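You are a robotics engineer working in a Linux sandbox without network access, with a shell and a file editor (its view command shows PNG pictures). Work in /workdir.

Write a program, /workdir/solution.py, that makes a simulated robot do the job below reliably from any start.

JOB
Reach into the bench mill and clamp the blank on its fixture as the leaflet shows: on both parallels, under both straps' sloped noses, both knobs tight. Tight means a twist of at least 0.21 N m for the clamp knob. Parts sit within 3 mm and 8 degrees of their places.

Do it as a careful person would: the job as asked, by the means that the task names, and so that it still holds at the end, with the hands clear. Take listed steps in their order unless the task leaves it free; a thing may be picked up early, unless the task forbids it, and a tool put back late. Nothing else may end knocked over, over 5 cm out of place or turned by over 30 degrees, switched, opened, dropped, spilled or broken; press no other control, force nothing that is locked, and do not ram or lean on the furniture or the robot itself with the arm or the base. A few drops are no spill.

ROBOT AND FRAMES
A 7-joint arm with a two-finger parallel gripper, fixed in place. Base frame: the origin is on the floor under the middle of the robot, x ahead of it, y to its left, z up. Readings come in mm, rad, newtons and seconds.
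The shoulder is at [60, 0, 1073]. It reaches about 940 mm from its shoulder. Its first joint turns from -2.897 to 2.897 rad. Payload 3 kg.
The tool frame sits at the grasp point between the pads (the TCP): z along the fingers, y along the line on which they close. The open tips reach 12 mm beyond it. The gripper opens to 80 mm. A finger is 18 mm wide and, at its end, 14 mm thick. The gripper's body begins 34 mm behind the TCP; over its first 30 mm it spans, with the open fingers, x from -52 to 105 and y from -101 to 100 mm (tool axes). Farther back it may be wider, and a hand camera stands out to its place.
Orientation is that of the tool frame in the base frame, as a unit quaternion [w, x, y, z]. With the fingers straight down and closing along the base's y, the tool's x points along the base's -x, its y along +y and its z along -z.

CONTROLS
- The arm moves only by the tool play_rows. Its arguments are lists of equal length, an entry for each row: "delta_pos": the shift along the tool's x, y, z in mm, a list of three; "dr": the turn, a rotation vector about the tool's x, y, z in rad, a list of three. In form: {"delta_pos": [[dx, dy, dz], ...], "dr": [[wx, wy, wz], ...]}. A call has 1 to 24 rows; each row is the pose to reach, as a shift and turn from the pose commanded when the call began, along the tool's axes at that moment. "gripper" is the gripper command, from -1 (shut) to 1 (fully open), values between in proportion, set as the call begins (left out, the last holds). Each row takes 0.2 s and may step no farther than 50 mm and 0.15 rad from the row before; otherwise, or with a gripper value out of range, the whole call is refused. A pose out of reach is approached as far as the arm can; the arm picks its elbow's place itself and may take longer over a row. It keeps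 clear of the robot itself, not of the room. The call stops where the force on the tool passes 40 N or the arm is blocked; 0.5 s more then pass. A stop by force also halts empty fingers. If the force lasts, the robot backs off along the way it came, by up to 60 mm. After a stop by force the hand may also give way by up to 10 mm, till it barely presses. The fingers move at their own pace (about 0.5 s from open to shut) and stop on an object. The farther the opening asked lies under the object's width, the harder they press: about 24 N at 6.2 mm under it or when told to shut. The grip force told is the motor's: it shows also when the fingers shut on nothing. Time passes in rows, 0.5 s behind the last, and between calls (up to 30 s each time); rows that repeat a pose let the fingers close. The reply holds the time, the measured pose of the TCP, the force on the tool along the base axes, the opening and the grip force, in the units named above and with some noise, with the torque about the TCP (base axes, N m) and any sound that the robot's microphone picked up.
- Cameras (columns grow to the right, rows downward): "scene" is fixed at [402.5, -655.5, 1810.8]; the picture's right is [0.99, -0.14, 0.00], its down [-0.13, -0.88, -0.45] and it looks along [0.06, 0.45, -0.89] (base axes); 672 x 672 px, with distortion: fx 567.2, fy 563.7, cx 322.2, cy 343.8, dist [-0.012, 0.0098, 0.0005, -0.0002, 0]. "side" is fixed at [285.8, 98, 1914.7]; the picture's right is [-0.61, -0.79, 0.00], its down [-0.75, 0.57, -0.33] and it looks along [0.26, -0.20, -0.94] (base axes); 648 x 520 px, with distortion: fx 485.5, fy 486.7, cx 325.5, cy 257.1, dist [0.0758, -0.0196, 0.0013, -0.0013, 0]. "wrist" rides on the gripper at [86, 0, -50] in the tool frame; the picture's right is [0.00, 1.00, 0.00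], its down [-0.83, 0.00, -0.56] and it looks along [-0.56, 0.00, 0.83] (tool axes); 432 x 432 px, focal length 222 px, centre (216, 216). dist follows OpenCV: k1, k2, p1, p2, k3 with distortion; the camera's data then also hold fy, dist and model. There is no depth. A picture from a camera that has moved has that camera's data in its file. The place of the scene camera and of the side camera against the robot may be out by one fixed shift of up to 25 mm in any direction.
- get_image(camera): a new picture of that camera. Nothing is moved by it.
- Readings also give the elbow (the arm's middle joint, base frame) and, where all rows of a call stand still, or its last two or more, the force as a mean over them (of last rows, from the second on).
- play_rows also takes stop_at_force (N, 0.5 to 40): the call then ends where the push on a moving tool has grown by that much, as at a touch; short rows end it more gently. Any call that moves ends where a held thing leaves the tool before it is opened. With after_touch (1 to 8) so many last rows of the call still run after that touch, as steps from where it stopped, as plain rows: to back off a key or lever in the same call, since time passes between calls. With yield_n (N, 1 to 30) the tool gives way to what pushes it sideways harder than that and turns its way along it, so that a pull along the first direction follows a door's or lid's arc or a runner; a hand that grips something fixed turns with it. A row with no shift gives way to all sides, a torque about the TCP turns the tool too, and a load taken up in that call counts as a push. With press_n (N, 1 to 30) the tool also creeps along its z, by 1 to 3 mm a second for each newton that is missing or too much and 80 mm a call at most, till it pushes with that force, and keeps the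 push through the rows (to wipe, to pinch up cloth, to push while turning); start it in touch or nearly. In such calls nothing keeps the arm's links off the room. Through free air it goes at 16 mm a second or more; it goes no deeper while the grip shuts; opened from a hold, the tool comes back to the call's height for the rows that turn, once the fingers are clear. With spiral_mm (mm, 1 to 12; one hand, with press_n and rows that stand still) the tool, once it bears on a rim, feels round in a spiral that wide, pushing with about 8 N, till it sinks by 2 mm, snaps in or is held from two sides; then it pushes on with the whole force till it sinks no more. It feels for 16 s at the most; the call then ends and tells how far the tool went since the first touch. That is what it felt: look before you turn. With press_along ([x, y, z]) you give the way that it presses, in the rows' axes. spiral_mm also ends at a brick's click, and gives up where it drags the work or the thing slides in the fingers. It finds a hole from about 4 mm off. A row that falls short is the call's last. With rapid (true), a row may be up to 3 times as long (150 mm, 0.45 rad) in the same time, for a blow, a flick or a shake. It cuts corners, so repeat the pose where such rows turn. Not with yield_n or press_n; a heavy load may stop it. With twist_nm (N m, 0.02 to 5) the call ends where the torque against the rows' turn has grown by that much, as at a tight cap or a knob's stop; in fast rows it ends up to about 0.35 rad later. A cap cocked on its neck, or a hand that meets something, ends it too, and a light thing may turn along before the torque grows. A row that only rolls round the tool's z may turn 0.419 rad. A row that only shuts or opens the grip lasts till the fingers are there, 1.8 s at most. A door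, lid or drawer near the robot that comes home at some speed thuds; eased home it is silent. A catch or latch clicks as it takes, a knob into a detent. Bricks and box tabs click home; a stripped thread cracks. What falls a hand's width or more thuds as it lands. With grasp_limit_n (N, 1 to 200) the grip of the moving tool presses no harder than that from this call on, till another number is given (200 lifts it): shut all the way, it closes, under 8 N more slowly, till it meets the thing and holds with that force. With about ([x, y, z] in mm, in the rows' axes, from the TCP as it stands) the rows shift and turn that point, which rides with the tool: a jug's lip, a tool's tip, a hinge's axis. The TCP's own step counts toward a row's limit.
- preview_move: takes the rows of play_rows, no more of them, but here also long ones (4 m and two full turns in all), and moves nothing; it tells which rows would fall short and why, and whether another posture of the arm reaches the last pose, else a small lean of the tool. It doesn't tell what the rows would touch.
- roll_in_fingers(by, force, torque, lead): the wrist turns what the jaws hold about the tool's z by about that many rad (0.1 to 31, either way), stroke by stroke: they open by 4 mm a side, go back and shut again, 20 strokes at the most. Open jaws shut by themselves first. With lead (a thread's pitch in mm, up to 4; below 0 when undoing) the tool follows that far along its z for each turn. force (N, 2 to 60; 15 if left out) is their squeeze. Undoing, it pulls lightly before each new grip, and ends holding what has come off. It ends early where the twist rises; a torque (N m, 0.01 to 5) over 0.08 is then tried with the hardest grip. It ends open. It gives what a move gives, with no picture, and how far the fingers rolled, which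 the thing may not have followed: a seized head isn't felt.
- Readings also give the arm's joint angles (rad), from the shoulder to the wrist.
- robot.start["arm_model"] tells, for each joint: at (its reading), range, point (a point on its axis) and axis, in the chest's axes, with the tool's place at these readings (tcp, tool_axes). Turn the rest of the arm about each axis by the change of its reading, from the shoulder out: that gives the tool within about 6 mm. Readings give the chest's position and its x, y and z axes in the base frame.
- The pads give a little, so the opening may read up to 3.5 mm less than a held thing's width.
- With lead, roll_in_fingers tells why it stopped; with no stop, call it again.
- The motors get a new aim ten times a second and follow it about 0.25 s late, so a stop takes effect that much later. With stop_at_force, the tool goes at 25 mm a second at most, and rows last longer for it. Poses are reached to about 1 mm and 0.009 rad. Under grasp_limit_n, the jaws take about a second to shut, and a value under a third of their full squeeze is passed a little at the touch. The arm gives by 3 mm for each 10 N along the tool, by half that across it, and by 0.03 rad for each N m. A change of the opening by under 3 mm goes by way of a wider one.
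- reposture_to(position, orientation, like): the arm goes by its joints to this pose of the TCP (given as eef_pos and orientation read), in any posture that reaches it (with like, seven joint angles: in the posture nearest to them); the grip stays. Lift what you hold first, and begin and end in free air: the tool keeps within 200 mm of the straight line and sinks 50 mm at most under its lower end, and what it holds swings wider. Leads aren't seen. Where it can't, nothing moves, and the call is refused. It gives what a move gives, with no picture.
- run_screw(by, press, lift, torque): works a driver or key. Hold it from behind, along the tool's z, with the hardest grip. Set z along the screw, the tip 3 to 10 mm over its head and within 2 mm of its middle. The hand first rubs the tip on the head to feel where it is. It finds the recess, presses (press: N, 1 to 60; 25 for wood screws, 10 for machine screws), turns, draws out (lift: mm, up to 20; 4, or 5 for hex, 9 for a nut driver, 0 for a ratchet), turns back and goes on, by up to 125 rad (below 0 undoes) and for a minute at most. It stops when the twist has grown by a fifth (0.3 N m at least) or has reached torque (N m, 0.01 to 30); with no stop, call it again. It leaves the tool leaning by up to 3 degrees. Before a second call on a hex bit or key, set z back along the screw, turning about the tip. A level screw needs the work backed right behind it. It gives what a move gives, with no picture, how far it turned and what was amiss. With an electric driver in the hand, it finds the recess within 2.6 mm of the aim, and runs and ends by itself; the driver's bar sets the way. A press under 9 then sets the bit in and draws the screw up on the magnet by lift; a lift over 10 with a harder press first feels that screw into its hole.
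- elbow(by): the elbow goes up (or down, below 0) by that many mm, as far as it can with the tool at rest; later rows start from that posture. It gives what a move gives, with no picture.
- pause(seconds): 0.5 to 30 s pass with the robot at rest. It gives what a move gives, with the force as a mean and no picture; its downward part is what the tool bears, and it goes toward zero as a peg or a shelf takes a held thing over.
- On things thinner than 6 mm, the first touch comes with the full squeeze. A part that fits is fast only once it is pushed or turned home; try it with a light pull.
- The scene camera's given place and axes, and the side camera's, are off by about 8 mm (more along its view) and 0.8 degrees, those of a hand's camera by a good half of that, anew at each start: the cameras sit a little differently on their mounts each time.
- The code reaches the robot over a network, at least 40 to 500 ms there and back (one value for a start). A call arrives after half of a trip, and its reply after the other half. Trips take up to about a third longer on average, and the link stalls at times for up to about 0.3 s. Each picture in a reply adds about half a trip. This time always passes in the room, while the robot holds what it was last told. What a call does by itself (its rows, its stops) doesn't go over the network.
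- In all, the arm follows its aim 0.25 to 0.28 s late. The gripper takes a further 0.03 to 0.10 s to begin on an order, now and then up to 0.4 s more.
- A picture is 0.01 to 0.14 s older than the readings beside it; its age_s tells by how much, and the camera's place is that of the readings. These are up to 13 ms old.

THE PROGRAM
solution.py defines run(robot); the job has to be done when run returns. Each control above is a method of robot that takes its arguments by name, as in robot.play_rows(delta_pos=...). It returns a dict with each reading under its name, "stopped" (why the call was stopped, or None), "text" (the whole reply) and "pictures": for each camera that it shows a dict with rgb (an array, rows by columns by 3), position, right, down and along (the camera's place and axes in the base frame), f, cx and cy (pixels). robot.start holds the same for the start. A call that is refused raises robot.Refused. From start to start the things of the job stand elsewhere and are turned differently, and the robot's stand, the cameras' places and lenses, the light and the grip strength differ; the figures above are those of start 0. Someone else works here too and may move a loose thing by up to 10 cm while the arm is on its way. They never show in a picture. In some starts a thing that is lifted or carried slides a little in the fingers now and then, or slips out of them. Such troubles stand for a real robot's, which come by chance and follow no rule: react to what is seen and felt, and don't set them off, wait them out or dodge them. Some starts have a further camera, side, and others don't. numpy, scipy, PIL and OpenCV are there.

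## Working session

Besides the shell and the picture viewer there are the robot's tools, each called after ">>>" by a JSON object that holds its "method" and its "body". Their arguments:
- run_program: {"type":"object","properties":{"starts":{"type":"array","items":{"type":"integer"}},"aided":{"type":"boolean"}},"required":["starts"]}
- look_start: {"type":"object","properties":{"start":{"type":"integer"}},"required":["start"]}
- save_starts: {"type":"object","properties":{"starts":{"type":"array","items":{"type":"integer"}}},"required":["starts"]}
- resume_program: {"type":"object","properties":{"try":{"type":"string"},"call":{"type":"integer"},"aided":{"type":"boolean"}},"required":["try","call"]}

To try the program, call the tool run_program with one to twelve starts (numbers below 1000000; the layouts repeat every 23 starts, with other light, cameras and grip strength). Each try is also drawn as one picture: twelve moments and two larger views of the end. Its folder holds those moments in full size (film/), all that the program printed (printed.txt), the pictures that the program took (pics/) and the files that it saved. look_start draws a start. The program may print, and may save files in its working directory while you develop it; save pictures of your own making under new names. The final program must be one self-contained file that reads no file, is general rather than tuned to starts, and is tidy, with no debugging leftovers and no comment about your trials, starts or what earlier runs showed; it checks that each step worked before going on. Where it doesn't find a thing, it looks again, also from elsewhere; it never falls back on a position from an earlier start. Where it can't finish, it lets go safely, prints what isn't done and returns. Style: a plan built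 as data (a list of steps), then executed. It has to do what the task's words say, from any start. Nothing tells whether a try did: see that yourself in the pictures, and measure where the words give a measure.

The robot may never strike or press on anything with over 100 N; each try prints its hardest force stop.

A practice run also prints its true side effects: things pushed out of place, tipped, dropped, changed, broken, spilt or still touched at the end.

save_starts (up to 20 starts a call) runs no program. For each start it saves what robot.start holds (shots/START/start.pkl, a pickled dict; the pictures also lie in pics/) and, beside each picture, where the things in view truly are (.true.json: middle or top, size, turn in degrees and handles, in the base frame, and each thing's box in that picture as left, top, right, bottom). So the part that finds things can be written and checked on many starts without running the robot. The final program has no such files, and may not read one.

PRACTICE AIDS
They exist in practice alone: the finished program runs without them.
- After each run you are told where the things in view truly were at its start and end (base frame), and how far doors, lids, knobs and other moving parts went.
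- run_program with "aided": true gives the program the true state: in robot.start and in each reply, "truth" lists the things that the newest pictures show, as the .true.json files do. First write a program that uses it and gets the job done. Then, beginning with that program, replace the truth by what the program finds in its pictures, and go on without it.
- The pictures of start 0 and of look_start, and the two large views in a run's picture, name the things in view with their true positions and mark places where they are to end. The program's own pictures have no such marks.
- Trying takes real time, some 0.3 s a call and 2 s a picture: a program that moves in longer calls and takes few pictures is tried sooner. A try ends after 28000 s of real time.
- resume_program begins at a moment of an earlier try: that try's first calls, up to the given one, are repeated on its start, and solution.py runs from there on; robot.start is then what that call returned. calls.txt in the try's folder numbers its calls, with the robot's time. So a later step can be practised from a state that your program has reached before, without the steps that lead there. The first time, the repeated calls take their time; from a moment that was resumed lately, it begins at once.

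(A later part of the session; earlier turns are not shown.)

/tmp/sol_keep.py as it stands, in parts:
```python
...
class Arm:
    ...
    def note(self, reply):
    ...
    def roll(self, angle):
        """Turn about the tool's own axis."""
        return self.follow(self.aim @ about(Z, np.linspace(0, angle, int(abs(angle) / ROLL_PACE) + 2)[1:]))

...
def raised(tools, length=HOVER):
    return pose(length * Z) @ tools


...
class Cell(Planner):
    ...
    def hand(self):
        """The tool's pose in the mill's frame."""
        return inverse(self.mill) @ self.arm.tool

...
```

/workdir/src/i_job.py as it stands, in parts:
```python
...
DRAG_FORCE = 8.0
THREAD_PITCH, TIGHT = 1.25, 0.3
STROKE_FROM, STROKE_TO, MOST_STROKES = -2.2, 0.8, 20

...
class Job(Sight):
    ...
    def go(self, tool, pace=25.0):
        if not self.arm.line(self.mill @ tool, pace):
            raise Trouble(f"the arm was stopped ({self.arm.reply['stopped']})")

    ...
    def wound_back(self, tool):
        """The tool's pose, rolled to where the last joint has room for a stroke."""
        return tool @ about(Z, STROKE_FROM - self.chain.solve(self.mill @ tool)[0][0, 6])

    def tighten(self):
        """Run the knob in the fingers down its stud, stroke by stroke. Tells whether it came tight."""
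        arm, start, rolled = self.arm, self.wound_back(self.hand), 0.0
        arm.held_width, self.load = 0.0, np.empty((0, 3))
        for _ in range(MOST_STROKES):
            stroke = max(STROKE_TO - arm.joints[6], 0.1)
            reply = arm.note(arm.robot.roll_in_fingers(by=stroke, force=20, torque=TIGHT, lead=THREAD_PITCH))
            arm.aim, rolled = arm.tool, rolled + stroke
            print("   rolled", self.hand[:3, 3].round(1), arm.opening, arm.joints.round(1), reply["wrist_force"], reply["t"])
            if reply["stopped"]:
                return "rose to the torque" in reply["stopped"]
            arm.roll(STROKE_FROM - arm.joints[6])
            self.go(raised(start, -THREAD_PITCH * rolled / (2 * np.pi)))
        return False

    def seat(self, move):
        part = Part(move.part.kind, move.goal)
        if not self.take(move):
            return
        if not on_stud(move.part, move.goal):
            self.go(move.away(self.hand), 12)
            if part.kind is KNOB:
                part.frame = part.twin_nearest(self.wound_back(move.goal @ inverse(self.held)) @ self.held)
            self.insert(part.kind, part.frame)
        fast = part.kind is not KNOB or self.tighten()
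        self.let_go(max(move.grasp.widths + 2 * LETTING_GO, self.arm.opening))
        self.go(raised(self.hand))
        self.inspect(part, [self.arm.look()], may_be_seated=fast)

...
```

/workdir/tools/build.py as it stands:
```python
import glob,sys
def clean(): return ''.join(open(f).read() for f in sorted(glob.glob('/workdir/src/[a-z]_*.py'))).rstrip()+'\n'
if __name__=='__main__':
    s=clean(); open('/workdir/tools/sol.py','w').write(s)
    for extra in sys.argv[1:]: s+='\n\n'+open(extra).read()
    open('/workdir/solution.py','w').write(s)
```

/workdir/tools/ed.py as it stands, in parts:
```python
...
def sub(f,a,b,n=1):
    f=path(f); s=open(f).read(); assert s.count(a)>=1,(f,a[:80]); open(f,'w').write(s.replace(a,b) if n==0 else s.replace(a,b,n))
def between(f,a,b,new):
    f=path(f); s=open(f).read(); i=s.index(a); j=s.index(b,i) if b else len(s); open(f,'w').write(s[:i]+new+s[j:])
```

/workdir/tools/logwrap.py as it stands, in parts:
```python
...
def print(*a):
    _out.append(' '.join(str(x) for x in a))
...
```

```bash
cd /workdir; cat > /tmp/e.py <<'E'
from ed import *
sub('i_job',"THREAD_PITCH, TIGHT = 1.25, 0.3\n","THREAD_PITCH = 1.25\nSNUG_TWIST, FIRM_TWIST = 0.3, 0.4\n")
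between('i_job',"    def tighten(self):","    def seat(self, move):",'''    def twist(self, angle, torque):
        """Turn the knob by this angle at most, or up to this torque. Gives why it stopped, if it did."""
        arm = self.arm
        reply = arm.note(arm.robot.roll_in_fingers(by=angle, force=20, torque=torque, lead=THREAD_PITCH))
        arm.aim = arm.tool
        print("   rolled", self.hand[:3, 3].round(1), arm.opening, arm.joints.round(1), reply["wrist_force"], reply["t"])
        return reply["stopped"] or ""

    def tighten(self):
        """Run the knob in the fingers down its stud, stroke by stroke, and pull it up. Tells whether it came tight."""
        arm, start, rolled = self.arm, self.wound_back(self.hand), 0.0
        arm.held_width, self.load = 0.0, np.empty((0, 3))
        for _ in range(MOST_STROKES):
            stroke = max(STROKE_TO - arm.joints[6], 0.1)
            stop, rolled = self.twist(stroke, SNUG_TWIST), rolled + stroke
            if "rose to the torque" in stop:
                self.twist(0.7, FIRM_TWIST)
                return True
            if stop:
                break
            arm.roll(STROKE_FROM - arm.joints[6])
            self.go(raised(start, -THREAD_PITCH * rolled / (2 * np.pi)))
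        return False

''')
E
cat tools/ed.py; PYTHONPATH=$PYTHONPATH:tools python3 /tmp/e.py; python3 tools/build.py tools/logwrap.py; grep -n -A22 "def twist" src/i_job.py | head -60; grep -c "def seat(" src/i_job.py; cat tools/logwrap.py
```

```text
def path(f): return '/workdir/'+(f if '.' in f else f'src/{f}.py')
def sub(f,a,b,n=1):
    f=path(f); s=open(f).read(); assert s.count(a)>=1,(f,a[:80]); open(f,'w').write(s.replace(a,b) if n==0 else s.replace(a,b,n))
def between(f,a,b,new):
    f=path(f); s=open(f).read(); i=s.index(a); j=s.index(b,i) if b else len(s); open(f,'w').write(s[:i]+new+s[j:])
152:    def twist(self, angle, torque):
153-        """Turn the knob by this angle at most, or up to this torque. Gives why it stopped, if it did."""
154-        arm = self.arm
155-        reply = arm.note(arm.robot.roll_in_fingers(by=angle, force=20, torque=torque, lead=THREAD_PITCH))
156-        arm.aim = arm.tool
157-        print("   rolled", self.hand[:3, 3].round(1), arm.opening, arm.joints.round(1), reply["wrist_force"], reply["t"])
158-        return reply["stopped"] or ""
159-
160-    def tighten(self):
161-        """Run the knob in the fingers down its stud, stroke by stroke, and pull it up. Tells whether it came tight."""
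162-        arm, start, rolled = self.arm, self.wound_back(self.hand), 0.0
163-        arm.held_width, self.load = 0.0, np.empty((0, 3))
164-        for _ in range(MOST_STROKES):
165-            stroke = max(STROKE_TO - arm.joints[6], 0.1)
166-            stop, rolled = self.twist(stroke, SNUG_TWIST), rolled + stroke
167-            if "rose to the torque" in stop:
168-                self.twist(0.7, FIRM_TWIST)
169-                return True
170-            if stop:
171-                break
172-            arm.roll(STROKE_FROM - arm.joints[6])
173-            self.go(raised(start, -THREAD_PITCH * rolled / (2 * np.pi)))
174-        return False
1
import pickle as _pickle
_out = []
_print = print
def print(*a):
    _out.append(' '.join(str(x) for x in a))
np.set_printoptions(suppress=True, linewidth=200)
_jobs, _states = [], {}
_init = Job.__init__
def _new(self, robot):
    _init(self, robot); _jobs.append(self)
Job.__init__ = _new
def _snap(i):
    for j in _jobs[:1]:
        P = lambda ps: [(KINDS.index(p.kind), p.frame.copy(), p.share, p.range) for p in ps]
        _states[i] = dict(mill=j.mill, leaflet=j.leaflet, load=j.load, loose=P(j.loose), seated=P(j.seated), mount=j.arm.mount.copy(), line=len(_out))
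class _Logged:
    def __init__(self, robot):
        self._r = robot; self.start = robot.start; self.Refused = robot.Refused; self.log = [('start', {}, robot.start)]
    def __getattr__(self, name):
        f = getattr(self._r, name)
        def call(**kw):
            _snap(len(self.log))
            try:
                r = f(**kw)
            except self.Refused as e:
                print('   REFUSED', name, e); self.log.append((name, kw, e.args)); raise
            self.log.append((name, kw, r))
            extra = [l for l in r['text'].split('\n') if not l.startswith('stopped in row') and l.split(':')[0] not in ('stops so far','stopped',"joints allow a turn about the tool's z of",'truth','t','eef_pos','orientation','wrist_force','ft_torque','width','grasp_force','joint angles','elbow','chest position','chest axes','taken','mean force')]
            if extra or (r['stopped'] and 'as much as was asked' not in r['stopped']): print('   #%d' % (len(self.log) - 1), name, (r['stopped'] or '').replace('the force on the tool changed by as much as was asked','touch').split(';')[0], extra or '')
            return r
        return call
_run = run
def run(robot):
    robot = _Logged(robot)
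    try:
        _run(robot)
    finally:
        open('out.txt', 'w').write('\n'.join(_out) + '\n'); _print(_out[-1][:150])
        _snap(len(robot.log)); _pickle.dump(_states, open('states.pkl', 'wb'))
        _pickle.dump(robot.log, open('log.pkl', 'wb'))
```

>>> {"method": "run_program", "body": {"starts": [86,87,88,89,90,91,92,93,94,95,96,97], "aided": true}}

```text
start 86: the program ran to its end; ended at 857 s after 360 calls; force stops 0; side effects: none; picture: runs/027_start86/film.png
truly, at the start (base frame, mm): short blank middle [163.0, 720.0, 751.0], turned 163.0 degrees; short parallel middle [306.0, 719.0, 752.0], turned -94.0 degrees; clamp strap middle [843.0, 142.0, 747.0], turned 13.0 degrees; short parallel middle [241.0, 560.0, 752.0], turned -123.0 degrees; clamp strap middle [659.0, 245.0, 747.0], turned 83.0 degrees; clamp knob middle [896.0, 302.0, 752.0], turned -122.0 degrees; clamp knob middle [713.0, 120.0, 752.0], turned 75.0 degrees
truly, at the end (base frame, mm): short blank middle [509.0, 509.0, 868.0], turned 135.0 degrees; short parallel middle [521.0, 522.0, 845.0], turned -45.0 degrees; clamp strap middle [465.0, 554.0, 886.0], turned 135.0 degrees; short parallel middle [497.0, 497.0, 845.0], turned -45.0 degrees; clamp strap middle [553.0, 465.0, 886.0], turned -45.0 degrees; clamp knob middle [553.0, 465.0, 905.0], turned -118.0 degrees; clamp knob middle [465.0, 553.0, 905.0], turned -14.0 degrees
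done: the hand clear

start 87: the program ran to its end; ended at 969 s after 436 calls; force stops 0; side effects: none; picture: runs/027_start87/film.png
truly, at the start (base frame, mm): short blank middle [593.0, 572.0, 751.0], turned -9.0 degrees; short parallel middle [625.0, 484.0, 752.0], turned -23.0 degrees; clamp strap middle [624.0, -310.0, 747.0], turned 50.0 degrees; short parallel middle [433.0, 479.0, 752.0], turned 112.0 degrees; clamp strap middle [778.0, -101.0, 747.0], turned 54.0 degrees; clamp knob middle [642.0, -51.0, 752.0], turned -87.0 degrees; clamp knob middle [469.0, -111.0, 752.0], turned -2.0 degrees
truly, at the end (base frame, mm): short blank middle [621.0, 200.0, 868.0], turned -90.0 degrees; short parallel middle [603.0, 200.0, 845.0], turned -90.0 degrees; clamp strap middle [620.0, 262.0, 886.0], turned 90.0 degrees; short parallel middle [637.0, 199.0, 845.0], turned 90.0 degrees; clamp strap middle [620.0, 138.0, 886.0], turned -90.0 degrees; clamp knob middle [620.0, 138.0, 905.0], turned 18.0 degrees; clamp knob middle [620.0, 262.0, 905.0], turned -180.0 degrees
done: the hand clear

start 88: the program ran to its end; ended at 879 s after 353 calls; force stops 0; side effects: none; picture: runs/027_start88/film.png
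truly, at the start (base frame, mm): short blank middle [16.0, 775.0, 751.0], turned -63.0 degrees; short parallel middle [60.0, 678.0, 752.0], turned -138.0 degrees; clamp strap middle [405.0, 202.0, 747.0], turned 34.0 degrees; short parallel middle [-115.0, 708.0, 752.0], turned -109.0 degrees; clamp strap middle [525.0, 266.0, 747.0], turned -176.0 degrees; clamp knob middle [322.0, 234.0, 752.0], turned 30.0 degrees
truly, at the end (base frame, mm): short blank middle [297.0, 509.0, 868.0], turned -46.0 degrees; short parallel middle [285.0, 497.0, 845.0], turned -45.0 degrees; clamp strap middle [340.0, 465.0, 886.0], turned -45.0 degrees; short parallel middle [310.0, 521.0, 845.0], turned -45.0 degrees; clamp strap middle [253.0, 553.0, 886.0], turned 135.0 degrees; clamp knob middle [253.0, 553.0, 905.0], turned 133.0 degrees; clamp knob middle [341.0, 465.0, 905.0], turned -15.0 degrees
done: the hand clear

start 89: the program ran to its end; ended at 958 s after 351 calls; force stops 0; side effects: none; picture: runs/027_start89/film.png
truly, at the start (base frame, mm): short blank middle [416.0, 662.0, 751.0], turned -21.0 degrees; short parallel middle [453.0, 535.0, 752.0], turned -4.0 degrees; clamp strap middle [566.0, -65.0, 747.0], turned 48.0 degrees; short parallel middle [400.0, 318.0, 752.0], turned 69.0 degrees; clamp strap middle [649.0, -117.0, 747.0], turned 33.0 degrees; clamp knob middle [638.0, -212.0, 752.0], turned -37.0 degrees; clamp knob middle [474.0, 18.0, 752.0], turned 43.0 degrees
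truly, at the end (base frame, mm): short blank middle [571.0, 251.0, 868.0], turned -90.0 degrees; short parallel middle [587.0, 251.0, 845.0], turned -90.0 degrees; clamp strap middle [570.0, 188.0, 886.0], turned -90.0 degrees; short parallel middle [553.0, 250.0, 845.0], turned 90.0 degrees; clamp strap middle [570.0, 313.0, 886.0], turned 90.0 degrees; clamp knob middle [570.0, 312.0, 905.0], turned 35.0 degrees; clamp knob middle [570.0, 188.0, 905.0], turned -82.0 degrees
done: the hand clear

start 90: the program ran to its end; ended at 882 s after 349 calls; force stops 0; side effects: none; picture: runs/027_start90/film.png
truly, at the start (base frame, mm): short blank middle [688.0, 28.0, 751.0], turned 161.0 degrees; short parallel middle [856.0, 71.0, 752.0], turned 121.0 degrees; clamp strap middle [256.0, -466.0, 747.0], turned 120.0 degrees; short parallel middle [754.0, 59.0, 752.0], turned 130.0 degrees; clamp strap middle [269.0, -326.0, 747.0], turned -63.0 degrees; clamp knob middle [477.0, -553.0, 752.0], turned 158.0 degrees; clamp knob middle [330.0, -299.0, 752.0], turned 119.0 degrees
truly, at the end (base frame, mm): short blank middle [580.0, -227.0, 868.0], turned -135.0 degrees; short parallel middle [591.0, -239.0, 845.0], turned 45.0 degrees; clamp strap middle [623.0, -184.0, 886.0], turned 45.0 degrees; short parallel middle [568.0, -214.0, 845.0], turned -135.0 degrees; clamp strap middle [536.0, -271.0, 886.0], turned -135.0 degrees; clamp knob middle [536.0, -270.0, 905.0], turned 11.0 degrees; clamp knob middle [624.0, -182.0, 905.0], turned 4.0 degrees
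done: the hand clear

start 91: the program ran to its end; ended at 1188 s after 459 calls; force stops 0; side effects: none; picture: runs/027_start91/film.png
truly, at the start (base frame, mm): short blank middle [863.0, 351.0, 751.0], turned 40.0 degrees; short parallel middle [903.0, 235.0, 752.0], turned 7.0 degrees; clamp strap middle [218.0, -314.0, 747.0], turned -29.0 degrees; short parallel middle [799.0, 177.0, 752.0], turned 161.0 degrees; clamp strap middle [527.0, -340.0, 747.0], turned -45.0 degrees; clamp knob middle [398.0, -84.0, 752.0], turned 110.0 degrees; clamp knob middle [617.0, -437.0, 752.0], turned 136.0 degrees
truly, at the end (base frame, mm): short blank middle [651.0, -84.0, 868.0], turned 45.0 degrees; short parallel middle [638.0, -73.0, 845.0], turned 45.0 degrees; clamp strap middle [695.0, -41.0, 886.0], turned 45.0 degrees; short parallel middle [663.0, -97.0, 845.0], turned 46.0 degrees; clamp strap middle [606.0, -129.0, 886.0], turned -135.0 degrees; clamp knob middle [694.0, -41.0, 905.0], turned -86.0 degrees; clamp knob middle [607.0, -129.0, 905.0], turned 55.0 degrees
done: the hand clear

start 92: the program ran to its end; ended at 1971 s after 874 calls; force stops 0; side effects: none; picture: runs/027_start92/film.png
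truly, at the start (base frame, mm): short blank middle [879.0, 141.0, 751.0], turned 82.0 degrees; short parallel middle [767.0, 28.0, 752.0], turned 105.0 degrees; clamp strap middle [473.0, -425.0, 747.0], turned -67.0 degrees; short parallel middle [852.0, -27.0, 752.0], turned -50.0 degrees; clamp strap middle [294.0, -351.0, 747.0], turned -55.0 degrees; clamp knob middle [533.0, -505.0, 752.0], turned -101.0 degrees; clamp knob middle [522.0, -604.0, 752.0], turned -39.0 degrees
truly, at the end (base frame, mm): short blank middle [650.0, -227.0, 868.0], turned 45.0 degrees; short parallel middle [639.0, -214.0, 845.0], turned -135.0 degrees; clamp strap middle [607.0, -270.0, 886.0], turned -135.0 degrees; short parallel middle [663.0, -238.0, 845.0], turned -135.0 degrees; clamp strap middle [693.0, -183.0, 886.0], turned 44.0 degrees; clamp knob middle [607.0, -270.0, 905.0], turned 104.0 degrees; clamp knob middle [694.0, -183.0, 905.0], turned -176.0 degrees
done: the hand clear

start 93: the program ran to its end; ended at 979 s after 379 calls; force stops 0; side effects: none; picture: runs/027_start93/film.png
truly, at the start (base frame, mm): short blank middle [365.0, 699.0, 751.0], turned -86.0 degrees; short parallel middle [359.0, 518.0, 752.0], turned 93.0 degrees; clamp strap middle [473.0, 83.0, 747.0], turned -152.0 degrees; short parallel middle [485.0, 667.0, 752.0], turned 61.0 degrees; clamp strap middle [555.0, 147.0, 747.0], turned -149.0 degrees; clamp knob middle [631.0, -20.0, 752.0], turned -152.0 degrees; clamp knob middle [640.0, 91.0, 752.0], turned 105.0 degrees
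truly, at the end (base frame, mm): short blank middle [521.0, 400.0, 868.0], turned -90.0 degrees; short parallel middle [537.0, 400.0, 845.0], turned 90.0 degrees; clamp strap middle [520.0, 461.0, 886.0], turned 90.0 degrees; short parallel middle [503.0, 400.0, 845.0], turned 90.0 degrees; clamp strap middle [520.0, 339.0, 886.0], turned -90.0 degrees; clamp knob middle [520.0, 462.0, 905.0], turned 11.0 degrees; clamp knob middle [520.0, 338.0, 905.0], turned 2.0 degrees
done: the hand clear

start 94: the program ran to its end; ended at 804 s after 319 calls; force stops 0; side effects: none; picture: runs/027_start94/film.png
truly, at the start (base frame, mm): short blank middle [405.0, 693.0, 751.0], turned -43.0 degrees; short parallel middle [420.0, 598.0, 752.0], turned 151.0 degrees; clamp strap middle [357.0, 23.0, 747.0], turned -42.0 degrees; short parallel middle [296.0, 669.0, 752.0], turned 141.0 degrees; clamp strap middle [483.0, 91.0, 747.0], turned 178.0 degrees; clamp knob middle [323.0, 88.0, 752.0], turned 6.0 degrees; clamp knob middle [429.0, -128.0, 752.0], turned -27.0 degrees
truly, at the end (base frame, mm): short blank middle [470.0, 350.0, 868.0], turned -89.0 degrees; short parallel middle [453.0, 351.0, 845.0], turned 90.0 degrees; clamp strap middle [469.0, 412.0, 886.0], turned 90.0 degrees; short parallel middle [486.0, 351.0, 845.0], turned 90.0 degrees; clamp strap middle [470.0, 289.0, 886.0], turned -90.0 degrees; clamp knob middle [470.0, 288.0, 905.0], turned 72.0 degrees; clamp knob middle [470.0, 412.0, 905.0], turned -178.0 degrees
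done: the hand clear

start 95: the program ran to its end; ended at 861 s after 340 calls; force stops 0; side effects: none; picture: runs/027_start95/film.png
truly, at the start (base frame, mm): short blank middle [512.0, 699.0, 751.0], turned 18.0 degrees; short parallel middle [575.0, 497.0, 752.0], turned -116.0 degrees; short parallel middle [436.0, 600.0, 752.0], turned -60.0 degrees; clamp strap middle [518.0, -45.0, 747.0], turned -2.0 degrees; clamp knob middle [409.0, -64.0, 752.0], turned 47.0 degrees; clamp knob middle [411.0, 15.0, 752.0], turned -75.0 degrees
truly, at the end (base frame, mm): short blank middle [570.0, 251.0, 868.0], turned 90.0 degrees; short parallel middle [553.0, 250.0, 845.0], turned -90.0 degrees; clamp strap middle [569.0, 312.0, 886.0], turned 90.0 degrees; short parallel middle [587.0, 250.0, 845.0], turned -90.0 degrees; clamp strap middle [570.0, 188.0, 886.0], turned -90.0 degrees; clamp knob middle [570.0, 312.0, 905.0], turned 6.0 degrees; clamp knob middle [570.0, 188.0, 905.0], turned -176.0 degrees
done: the hand clear

start 96: the program ran to its end; ended at 838 s after 338 calls; force stops 0; side effects: none; picture: runs/027_start96/film.png
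truly, at the start (base frame, mm): short blank middle [594.0, -192.0, 751.0], turned 130.0 degrees; short parallel middle [766.0, -357.0, 752.0], turned 133.0 degrees; clamp strap middle [65.0, -691.0, 747.0], turned 39.0 degrees; short parallel middle [478.0, -239.0, 752.0], turned -145.0 degrees; clamp strap middle [244.0, -771.0, 747.0], turned 146.0 degrees; clamp knob middle [176.0, -581.0, 752.0], turned 24.0 degrees; clamp knob middle [144.0, -778.0, 752.0], turned 34.0 degrees
truly, at the end (base frame, mm): short blank middle [474.0, -474.0, 868.0], turned 45.0 degrees; short parallel middle [486.0, -486.0, 845.0], turned -135.0 degrees; clamp strap middle [518.0, -430.0, 886.0], turned 45.0 degrees; short parallel middle [461.0, -462.0, 845.0], turned -135.0 degrees; clamp strap middle [430.0, -518.0, 886.0], turned -136.0 degrees; clamp knob middle [517.0, -430.0, 905.0], turned 45.0 degrees; clamp knob middle [430.0, -518.0, 905.0], turned -42.0 degrees
done: the hand clear

start 97: the program ran to its end; ended at 986 s after 361 calls; force stops 0; side effects: none; picture: runs/027_start97/film.png
truly, at the start (base frame, mm): short blank middle [165.0, 392.0, 751.0], turned -43.0 degrees; short parallel middle [51.0, 518.0, 752.0], turned 114.0 degrees; clamp strap middle [522.0, 155.0, 747.0], turned -63.0 degrees; short parallel middle [145.0, 580.0, 752.0], turned -166.0 degrees; clamp strap middle [654.0, 177.0, 747.0], turned 46.0 degrees; clamp knob middle [657.0, 83.0, 752.0], turned 155.0 degrees; clamp knob middle [689.0, 299.0, 752.0], turned 46.0 degrees
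truly, at the end (base frame, mm): short blank middle [367.0, 439.0, 868.0], turned -45.0 degrees; short parallel middle [379.0, 451.0, 845.0], turned 135.0 degrees; clamp strap middle [324.0, 482.0, 886.0], turned 135.0 degrees; short parallel middle [356.0, 427.0, 845.0], turned 135.0 degrees; clamp strap middle [412.0, 395.0, 886.0], turned -45.0 degrees; clamp knob middle [324.0, 482.0, 905.0], turned -9.0 degrees; clamp knob middle [412.0, 395.0, 905.0], turned 76.0 degrees
done: the hand clear
```

```bash
cd /workdir; cat > tools/seq.sh <<'E'
#!/bin/bash
for f in /workdir/runs/$1*/out.txt; do echo -n "$(basename $(dirname $f) | cut -d_ -f2): "; awk '/^(seat|carry|drag) /{printf " %s%s", substr($1,1,1), toupper(substr($2,1,1))} /LOST/{printf "!L"} /NOT SEATED/{printf "!N"} /not there/{printf "?"} /spiral \[/{printf "~"} /given up/{printf "!G"} /^   rough/{printf "(r)"} /REFUSED/{printf "!R"} /thud|crack/{printf "!T"} /rose to the torque/{printf "+"} /^stopped/{printf " STOP"}' $f; echo; done
E
chmod +x tools/seq.sh; tools/seq.sh 027; grep -v -E '^   (#|rolled|alikes|gripped)' runs/027_start92/out.txt | cut -c1-130 | head -150
```

```text
start86:  cP sP cP sP sB sS sS sS sK++ cK cK sK+
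start87:  cP sP!L sP~ cP sP!L cP sP sB sS sS sK++ cK sK!L cK cK sK++
start88:  sP~ cP sP sB~ sS dS sS cK sK++ cK sK++
start89:  cP sP dP dP sP sB!L sB sS sS sK++ cK sK++
start90:  sP cP sP~ dB sB sS dS sS cK sK++ cK sK++
start91:  cP cP cP cP cP cP sP dP sP sB sS dS? dS? dS sS cK cK sK++ cK sK++
start92:  cP sP!T!L(r)!N cP(r)!N cP(r)!N cP(r)!N cP(r)!N dP(r)!N dP(r)!N dP sP dP(r)!N dP(r)!N cP(r)!N dP(r)!N dP(r)!N cP sP dB sB sS~ dS sS cK sK++ cK cK sK++
start93:  cP sP dP cP cP sP sB sS dS sS sK++ cK sK++
start94:  sP dP sP sB sS dS sS sK++ cK cK sK++
start95:  sP dP cP sP sB sS~ dS sS sK++ cK sK++
start96:  cP cP sP cP sP~ cB? sB sS sS sK++ sK++
start97:  cP sP cP sP dB sB~ sS sS sS sK++ cK sK++
fixture at [ 650.4 -226.5  840.7], turned -45.1 degrees, from 7 views
done: the fixture found
done: the parts looked for
carry parallel [-98. 263. -88.] [-120.  280.  -88.] 24 w 12.0 t 58.9
   refined [ 0.7  0.3 -0. ] [ 0.   0.  -0.3] 0.55
   brought 11.6 [ 0.1  0.  -4.2] [ 0.  -5.8 -0. ] 0.53
   lowered [ 0.2 -0.2 -0.1] [0.1 0.  0. ] [0.0, 0.0, 0.1]
seat parallel [-120.  282.  -88.] [17.  0.  5.] 7 w 12.0 t 91.5
   refined [-0.6  0.6  0. ] [-0.  -0.   0.6] 0.61
   LOST parallel after 10.0 at [18.  2. 91.]
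a parallel slipped out of the fingers
   rough [-19.  70.  27.] [146.9 -75.1  32.5]
   seen [ 0.2  0.2 -0.4] [179.7   0.8  -1.1] 0.65
   NOT SEATED [-19.1  69.8  27.4] [-12.9 -23.6 -53.8]
carry parallel [-19.  70.  27.] [-120.  320.  -88.] 38 w 76.0 t 183.1
   refined [0. 0. 0.] [ 0.  0. -0.] 0.65
   rough [-18.5  70.2  27.3] [-29.4   9.6 124.2]
   seen [-0.5  1.   0.1] [ 4.4  0.7 -0.3] 0.63
   NOT SEATED [-19.   69.3  27.5] [-27.6  14.6 122.8]
carry parallel [-19.  69.  28.] [-120.  320.  -88.] 37 w 76.0 t 255.5
   refined [-0.  0.  0.] [ 0.  0. -0.] 0.63
   rough [-19.1  69.3  27.8] [ 71.1 139.2 -15.5]
   seen [0.2 0.1 0.2] [-178.3   -0.7   -0.4] 0.67
   NOT SEATED [-19.1  69.5  27.6] [-27.5  15.6 122.5]
carry parallel [-19.  70.  28.] [-120.  320.  -88.] 38 w 76.0 t 329.0
   refined [0. 0. 0.] [-0. -0. -0.] 0.67
   rough [-19.3  69.6  27.1] [ 72.  139.6 -15.9]
   seen [-0.1  0.  -0.3] [-179.2   -0.3   -0.8] 0.66
   NOT SEATED [-19.3  69.6  27.4] [-27.2  15.1 122.6]
carry parallel [-19.  70.  27.] [-120.  320.  -88.] 38 w 76.0 t 410.1
   refined [0. 0. 0.] [-0. -0. -0.] 0.66
   rough [-19.1  70.1  26.7] [146.  -75.8  31.6]
   seen [ 0.1  0.2 -0.3] [-179.2   -0.5    0.7] 0.66
   NOT SEATED [-19.3  70.   27.1] [-12.5 -23.3 -54.1]
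drag parallel [-19.  70.  27.] [-59.  77.  27.] 45 w 0.0 t 491.1
   refined [-0.  0. -0.] [-0. -0.  0.] 0.66
   rough [-19.5  69.2  27.5] [147.2 -76.4  34.2]
   seen [-0.  -0.1  0.1] [178.9  -0.2   0.1] 0.64
   NOT SEATED [-19.4  69.3  27.4] [-12.2 -23.5 -54.1]
drag parallel [-19.  69.  27.] [-59.  76.  27.] 45 w 0.0 t 566.1
   refined [0. 0. 0.] [ 0.  0. -0.] 0.64
   rough [-19.4  69.3  28. ] [146.4 -76.3  33.1]
   seen [-0.4 -0.4  0.7] [178.4  -0.2   0.5] 0.64
   NOT SEATED [-19.1  69.6  27.2] [-13.4 -22.4 -54.4]
drag parallel [ -0. 284. -88.] [-66. 330. -88.] 59 w 0.0 t 639.8
   refined [-0.3 -0.  -0. ] [ 0.  -0.   0.3] 0.33
   touched [-0.4  0.5  0.1] [-0.2 -0.1  0.2]
   dragged [-34.8  26.5  -0.3] [-0.2, -0.4, 8.2]
   dragged [-63.7  46.4  -0.4] [0.8, -3.2, 7.6]
seat parallel [-65. 330. -88.] [17.  0.  5.] 6 w 12.0 t 668.4
   refined [-2.2 -0.5  0. ] [-0. -0. -1.] 0.49
   brought 11.7 [ 1.1 -0.  -3.4] [-0.  -2.1  0. ] 0.61
   lowered [-0.  -0.6  2.3] [-0.1 -0.2 -0. ] [0.1, 0.7, -2.1]
   seen [ 0.4 -0.3 -1. ] [-2.3 -0.2  0.3] 0.65
drag parallel [-19.  70.  27.] [-59.  77.  27.] 42 w 0.0 t 714.4
   refined [-0. -0.  0.] [ 0. -0.  0.] 0.64
   touched [-0.2  0.8  0.1] [ 0.1 -0.   0.1]
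   rough [-19.5  69.1  27.7] [147.8 -76.2  34. ]
   seen [ 0.3 -0.   0.1] [-179.     0.2    0.2] 0.64
   NOT SEATED [-19.3  68.9  27.8] [ -9.9 -24.5 -53.3]
drag parallel [-19.  69.  28.] [ 4. 36. 28.] 48 w 0.0 t 805.3
   refined [-0. -0.  0.] [-0.  0. -0.] 0.64
   rough [-19.7  69.   27.9] [149.  -75.7  34.4]
   seen [-0.2  0.1  0.4] [-179.9   -0.6   -0.2] 0.64
   NOT SEATED [-19.8  69.1  27.5] [ -9.5 -24.  -53.3]
carry parallel [-20.  69.  27.] [-120.  320.  -88.] 37 w 76.0 t 877.0
   refined [ 0. -0.  0.] [-0. -0.  0.] 0.64
   rough [-19.1  69.6  26.5] [ 71.3 140.4 -16.4]
   seen [-0.5 -0.6 -0.8] [-179.3   -1.4   -1. ] 0.63
   NOT SEATED [-19.5  69.2  27.4] [-27.   15.3 122.7]
drag parallel [-19.  69.  27.] [-8. 53. 27.] 47 w 0.0 t 947.5
   refined [-0.  0.  0.] [-0. -0.  0.] 0.63
   rough [-20.5  68.   30. ] [147.2 -76.4  36.1]
   seen [-1.8 -1.1  1.8] [178.   -1.5   1.8] 0.62
   NOT SEATED [-20.   69.3  27.6] [-12.2 -23.3 -53.4]
drag parallel [-20.  69.  28.] [-60.  65.  28.] 42 w 0.0 t 1019.5
   refined [0. 0. 0.] [-0.  0. -0.] 0.62
   touched [-0.8  1.5  0.4] [-0.   0.1  0.1]
   dragged [-40.4  -3.6  -5.6] [0.4, 0.5, 0.9]
   rough [-28.1  57.3  12. ] [ 68.2 125.1  63.8]
   seen [ 0.  -0.1  0. ] [-179.9    0.9   -0.4] 0.67
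   NOT SEATED [-28.1  57.3  11.9] [-30.2 -56.9 112.6]
carry parallel [-28.  57.  12.] [-80. 320. -88.] 35 w 76.0 t 1109.2
   refined [ 0.  0. -0.] [-0.  0.  0.] 0.67
   brought 75.6 [-0.  -2.1 -1.1] [-8.1 -0.   0. ] 0.41
   lowered [-0.4 -0.5 -1.1] [-0.2 -0.3 -0.1] [0.2, -0.7, 0.4]
seat parallel [-78. 320. -88.] [-17.   0.   5.] 5 w 12.0 t 1146.9
   refined [-1.5 -0.6  0. ] [ 0.  -0.   0.8] 0.74
   brought 11.3 [ 0.1  0.  -0. ] [-0.  -0.5 -0. ] 0.71
   lowered [-0.5  0.  -0.1] [ 0.2  0.1 -0. ] [0.2, -1.2, 0.5]
   seen [ 0.3  0.4 -1.4] [ 0.3 -0.2  0.3] 0.64
done: both parallels in their pockets
drag blank [-99. 421. -89.] [-124.  390.  -89.] 50 w 0.0 t 1194.1
   refined [1.  0.4 0. ] [-0.  0. -0.] 0.71
   touched [0.6 0.6 0.3] [ 0.1 -0.1 -0.2]
   dragged [-23.4 -30.6   0. ] [0.7, -0.2, 7.1]
seat blank [-124.  390.  -89.] [ 0.  0. 28.] 1 w 48.0 t 1225.0
   refined [-1.1 -1.7 -0. ] [0.  0.  0.8] 0.65
   brought 47.9 [ 0.8 -0.  -0.9] [-0.  -0.8 -0. ] 0.79
   lowered [-0.1 -0.7 -0.1] [ 0.2 -0.4  0.1] [-0.2, 0.6, -1.7]
   seen [ 0.3 -0.5 -0.7] [1.  0.4 0. ] 0.76
done: the blank on the parallels
seat strap [-164. -340.  -93.] [ 0. 62. 46.] 10 w 24.0 t 1271.7
   refined [ 0.2  1.1 -0. ] [ 0.   0.  -0.6] 0.92
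   brought 23.7 [ 1.   0.  -4.5] [ 0.  -2.8  0. ] 0.61
   lowered [ 1.   0.2 17. ] [0.1 0.  0.2] [-0.6, -0.5, -1.1]
   spiral [ 2.6 -0.8  1. ] [ 0.4  0.2 -0.9] [0.6, 0.3, -0.8]
   seen [ 1.6 -0.5 -0.7] [ 1.  -0.4 -1. ] 0.76
drag strap [  14. -266.  -93.] [ -63. -329.  -93.] 59 w 0.0 t 1333.4
   refined [-0.4 -0.4 -0. ] [ 0.  -0.  -1.2] 0.9
   touched [-0.4  0.1  0.6] [ 0.2  0.2 -0. ]
   dragged [-37.6 -30.7   0. ] [1.8, -1.7, 6.7]
   dragged [-77.3 -63.   -0.2] [1.1, 0.1, 8.3]
seat strap [ -64. -329.  -93.] [  0. -62.  46.] 9 w 24.0 t 1366.7
   refined [-0.7 -0.2 -0. ] [-0.   0.   0.4] 0.92
   brought 24.0 [ 0.2 -0.  -2.1] [ 0.  -0.9  0. ] 0.75
   lowered [ 0.6 -0.4 -0.5] [ 0.1 -0.2 -0. ] [1.0, -0.5, 0.5]
   seen [ 1.  -0.7 -0.4] [ 0.7 -0.4 -0.2] 0.72
done: both straps on their studs, noses on the blank
carry knob [ 175. -357.  -87.] [  80. -400.  -87.] 31 w 32.0 t 1419.1
   refined [ 1.1 -0.2  0. ] [-0.   0.   2.8] 0.81
   brought 30.9 [0.3 0.6 0.6] [-0. -0.  0.] 0.77
   lowered [-0.  -0.5  0.5] [-0.1  0.1  0.1] [0.3, 0.4, -0.1]
seat knob [  81. -401.  -87.] [ 0. 62. 65.] 7 w 32.0 t 1469.7
   refined [ 0.1 -0.8  0. ] [ 0.  -0.  -2.1] 0.85
   brought 31.1 [-0.2 -0.7  0. ] [ 0. -0.  0.] 0.75
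   lowered [-0.2 -0.9  7.5] [ 0.1  0.  -0.1] [2.3, -1.9, -1.2]
   seen [ 0.1 -0.5 -0.3] [ 0.  -0.6  3.3] 0.76
carry knob [ 114. -280.  -87.] [  80. -400.  -87.] 37 w 32.0 t 1694.3
   refined [-0.8 -1.9  0. ] [ 0.   0.  -1.4] 0.87
carry knob [ 115. -281.  -87.] [  80. -400.  -87.] 36 w 32.0 t 1718.1
   refined [-0.1  0.2 -0. ] [-0.   0.  -4.2] 0.77
   brought 30.8 [-0.5 -0.6 -1.3] [-0.2  0.2  0. ] 0.71
   lowered [ 0.7 -0.3 -0.6] [0.1 0.3 0.1] [-0.3, 0.5, 0.7]
seat knob [  80. -399.  -87.] [  0. -62.  65.] 7 w 32.0 t 1744.6
   refined [0.5 0.7 0. ] [0.  0.  7.1] 0.87
   brought 31.2 [0.2 0.7 0.2] [ 0.2 -0.   0. ] 0.48
   lowered [0.3 0.9 6.3] [0.1 0.1 0.2] [-0.6, -0.3, 0.0]
   seen [ 0.3  0.  -0.5] [ 0.1 -0.4 -0.3] 0.79
done: both knobs tight
done: the hand clear
```

```bash
cd /workdir; grep -v -E '^   (#|rolled|alikes)' runs/027_start91/out.txt | cut -c1-130 | sed -n 4,75p; tail -12 runs/027_start86/out.txt | cut -c1-150; grep gripped runs/027_start86/out.txt | tail -1; sed -n 12,32p runs/027_start92/out.txt | cut -c1-150
```

```text
carry parallel [-49. 404. -88.] [-80. 360. -88.] 25 w 12.0 t 58.9
   refined [-0.9  0.3 -0. ] [0.  0.  0.8] 0.67
   gripped 11.9 30.9
   brought 11.9 [ 0.6  0.  -0.2] [ 0.   0.4 -0. ] 0.97
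   lowered [0.7 0.7 0.4] [ 0.2 -0.  -0.1] [0.1, 0.3, 0.1]
carry parallel [-80. 361. -88.] [-80. 360. -88.] 16 w 12.0 t 88.5
   refined [-1.4 -0.3 -0. ] [-0.   0.  -0.6] 0.61
   gripped 11.8 30.9
   brought 11.8 [ 0.4 -0.  -4. ] [ 0.  -3.3  0. ] 0.73
   lowered [-0.6 -1.1 -0.1] [-0.  0. -0.] [0.1, 0.5, 0.4]
carry parallel [-80. 361. -88.] [-80. 360. -88.] 16 w 12.0 t 122.7
   refined [0.  0.1 0. ] [-0.   0.   0.2] 0.84
   gripped 12.0 30.8
   brought 12.0 [-0.1 -0.  -0.7] [-0.   0.4 -0. ] 0.74
   lowered [-0.5  0.4 -0.6] [-0.1  0.4 -0. ] [-0.9, -0.1, -0.1]
carry parallel [-80. 360. -88.] [-80. 360. -88.] 16 w 12.0 t 156.5
   refined [ 0.5  0.4 -0. ] [-0.  0. -0.] 0.84
   gripped 11.7 31.0
   brought 11.7 [-0.7 -0.  -0.6] [-0.   0.3 -0. ] 0.8
   lowered [ 0.3 -0.2 -0.3] [-0.   0.3 -0.2] [-0.6, -0.1, -0.5]
carry parallel [-81. 360. -88.] [-80. 360. -88.] 16 w 12.0 t 182.2
   refined [-0.8 -0.2 -0. ] [-0.   0.  -0.7] 0.56
   gripped 11.8 30.9
   brought 11.8 [ 0.1  0.  -0.7] [ 0.  -1.3 -0. ] 0.79
   lowered [ 0.  -0.5 -0. ] [ 0.1 -0.1 -0. ] [0.1, -1.0, 0.1]
carry parallel [-82. 290. -88.] [-160.  320.  -88.] 29 w 76.0 t 216.3
   refined [-1.3  0.4 -0. ] [-0.  -0.  -0.4] 0.7
   gripped 75.8 30.8
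   brought 76.1 [ 0.  -0.  -0.1] [-0.1 -0.   0. ] 0.57
   lowered [ 0.6 -0.6 -0. ] [ 0.1  0.1 -0.1] [-0.3, -0.7, 0.3]
seat parallel [-160.  321.  -88.] [17.  0.  5.] 6 w 12.0 t 269.6
   refined [-0.3  0.   0. ] [-0.  -0.  -1.3] 0.7
   gripped 11.5 30.9
   brought 11.5 [ 0.2 -0.  -0.7] [ 0.  -0.9  0. ] 0.7
   lowered [-0.2  0.6  1.7] [-0.2  0.1 -0.3] [-0.1, -0.2, -1.5]
   seen [-0.1 -0.1 -0.4] [-2.4 -0.3  0.8] 0.66
drag parallel [-80. 359. -88.] [-115.  340.  -88.] 50 w 0.0 t 315.9
   refined [ 0.3 -1.1  0. ] [0.  0.  0.3] 0.61
   touched [-0.  -0.7  0.5] [-0.1  0.1  0.1]
   dragged [-34.3 -18.   -0.3] [2.4, -0.6, 8.3]
seat parallel [-117.  340.  -88.] [-17.   0.   5.] 6 w 12.0 t 339.1
   refined [-0.8  0.  -0. ] [-0.  -0.   0.4] 0.7
   gripped 11.8 30.8
   brought 11.5 [-0.5 -0.  -0.9] [ 0.  -1.1  0. ] 0.74
   lowered [ 0.2 -0.4  1.2] [-0.   0.2 -0.1] [-0.3, 0.2, -1.6]
   seen [ 0.8 -0.  -0.6] [-1.6  0.3  0. ] 0.65
done: both parallels in their pockets
seat blank [-159.  458.  -89.] [ 0.  0. 28.] 9 w 48.0 t 385.3
   refined [-0.5 -0.2 -0. ] [-0.   0.  -0.5] 0.69
   gripped 47.6 30.9
   brought 47.6 [ 0.7 -0.  -0.5] [-0.  0.  0.] 0.68
   lowered [ 0.3  0.8 -0.1] [ 0.  -0.1 -0.1] [0.1, -0.9, -2.7]
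   seen [ 0.8  0.8 -0.3] [-0.7 -0.3  0.1] 0.79
done: the blank on the parallels
seat strap [-143. -467.  -93.] [ 0. 62. 46.] 9 w 24.0 t 433.9
   refined [ 0.5  0.5 -0. ] [-0. -0.  0.] 0.86
   gripped 24.1 31.3
   brought 24.1 [ 0.2 -0.  -2.8] [-0.  -1.2 -0. ] 0.68
   lowered [0.  0.4 0.3] [-0.2 -0.4 -0. ] [-0.9, -0.1, -0.3]
   seen [-0.3  0.5 -0.4] [0.8 0.  0. ] 0.71
drag strap [  92. -267.  -93.] [  92. -367.  -93.] 59 w 0.0 t 485.1
   not there
drag strap [  94. -268.  -93.] [  94. -368.  -93.] 59 w 0.0 t 505.2
   not there
drag strap [  93. -268.  -93.] [  93. -368.  -93.] 55 w 0.0 t 511.0
   refined [0. 0. 0.] [-0. -0. -0.] 0.85
   touched [-0.7  0.   0.6] [-0.   0.2  0.1]
   dragged [  1.2 -50.3   0. ] [1.3, 0.0, 8.8]
   dragged [   1.2 -100.6   -0.1] [-0.6, -1.2, 6.9]
seat strap [  94. -368.  -93.] [  0. -62.  46.] 10 w 24.0 t 542.7
   refined [-0.1 -0.1 -0. ] [-0.   0.  -0.5] 0.88
   gripped 23.9 31.0
   #342 roll_in_fingers  ['fingers rolled: 2.74', 'strokes: 2']
   rolled [  0.3 -61.8  72.4] 48.7 [ 0.6  0.6  0.1  1.7 -0.1  0.9  0.6] [0.3, -0.6, 0.4] 801.0
   #345 roll_in_fingers  ['fingers rolled: 2.74', 'strokes: 2']
   rolled [  0.  -61.7  72.4] 48.5 [ 0.6  0.6  0.1  1.7 -0.1  0.9  0.6] [0.2, 0.2, 0.1] 813.9
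   #348 roll_in_fingers the twist at the wrist rose to the torque asked for ['fingers rolled: 0.035', 'strokes: 2']
   rolled [  0.9 -62.9  71.9] 48.3 [ 0.3  0.7  0.6  1.7 -0.4  1.  -1.8] [0.2, -0.4, 0.3] 830.1
   #349 roll_in_fingers  ['fingers rolled: 0.698', 'strokes: 1']
   rolled [  1.1 -63.1  71.8] 48.9 [ 0.4  0.6  0.5  1.7 -0.3  0.9 -1.2] [-0.6, -0.5, -0.1] 837.1
   alikes [1.75, 1.75, 0.99, 1.0]
   seen [ 0.2  0.3 -0.3] [ 1.3 -0.4 -0.7] 0.76
done: both knobs tight
done: the hand clear
   gripped 31.4 28.4
   #62 play_rows stopped in row 8: the held thing left the tool ['heard: thud']
   LOST parallel after 10.0 at [18.  2. 91.]
a parallel slipped out of the fingers
   rough [-19.  70.  27.] [146.9 -75.1  32.5]
   alikes [0.63, 0.65, 0.62, 0.59]
   seen [ 0.2  0.2 -0.4] [179.7   0.8  -1.1] 0.65
   NOT SEATED [-19.1  69.8  27.4] [-12.9 -23.6 -53.8]
carry parallel [-19.  70.  27.] [-120.  320.  -88.] 38 w 76.0 t 183.1
   refined [0. 0. 0.] [ 0.  0. -0.] 0.65
   rough [-18.5  70.2  27.3] [-29.4   9.6 124.2]
   alikes [0.62, 0.63, 0.57, 0.56]
   seen [-0.5  1.   0.1] [ 4.4  0.7 -0.3] 0.63
   NOT SEATED [-19.   69.3  27.5] [-27.6  14.6 122.8]
carry parallel [-19.  69.  28.] [-120.  320.  -88.] 37 w 76.0 t 255.5
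   refined [-0.  0.  0.] [ 0.  0. -0.] 0.63
   rough [-19.1  69.3  27.8] [ 71.1 139.2 -15.5]
   alikes [0.67, 0.67, 0.6, 0.6]
   seen [0.2 0.1 0.2] [-178.3   -0.7   -0.4] 0.67
   NOT SEATED [-19.1  69.5  27.6] [-27.5  15.6 122.5]
carry parallel [-19.  70.  28.] [-120.  320.  -88.] 38 w 76.0 t 329.0
   refined [0. 0. 0.] [-0. -0. -0.] 0.67
```

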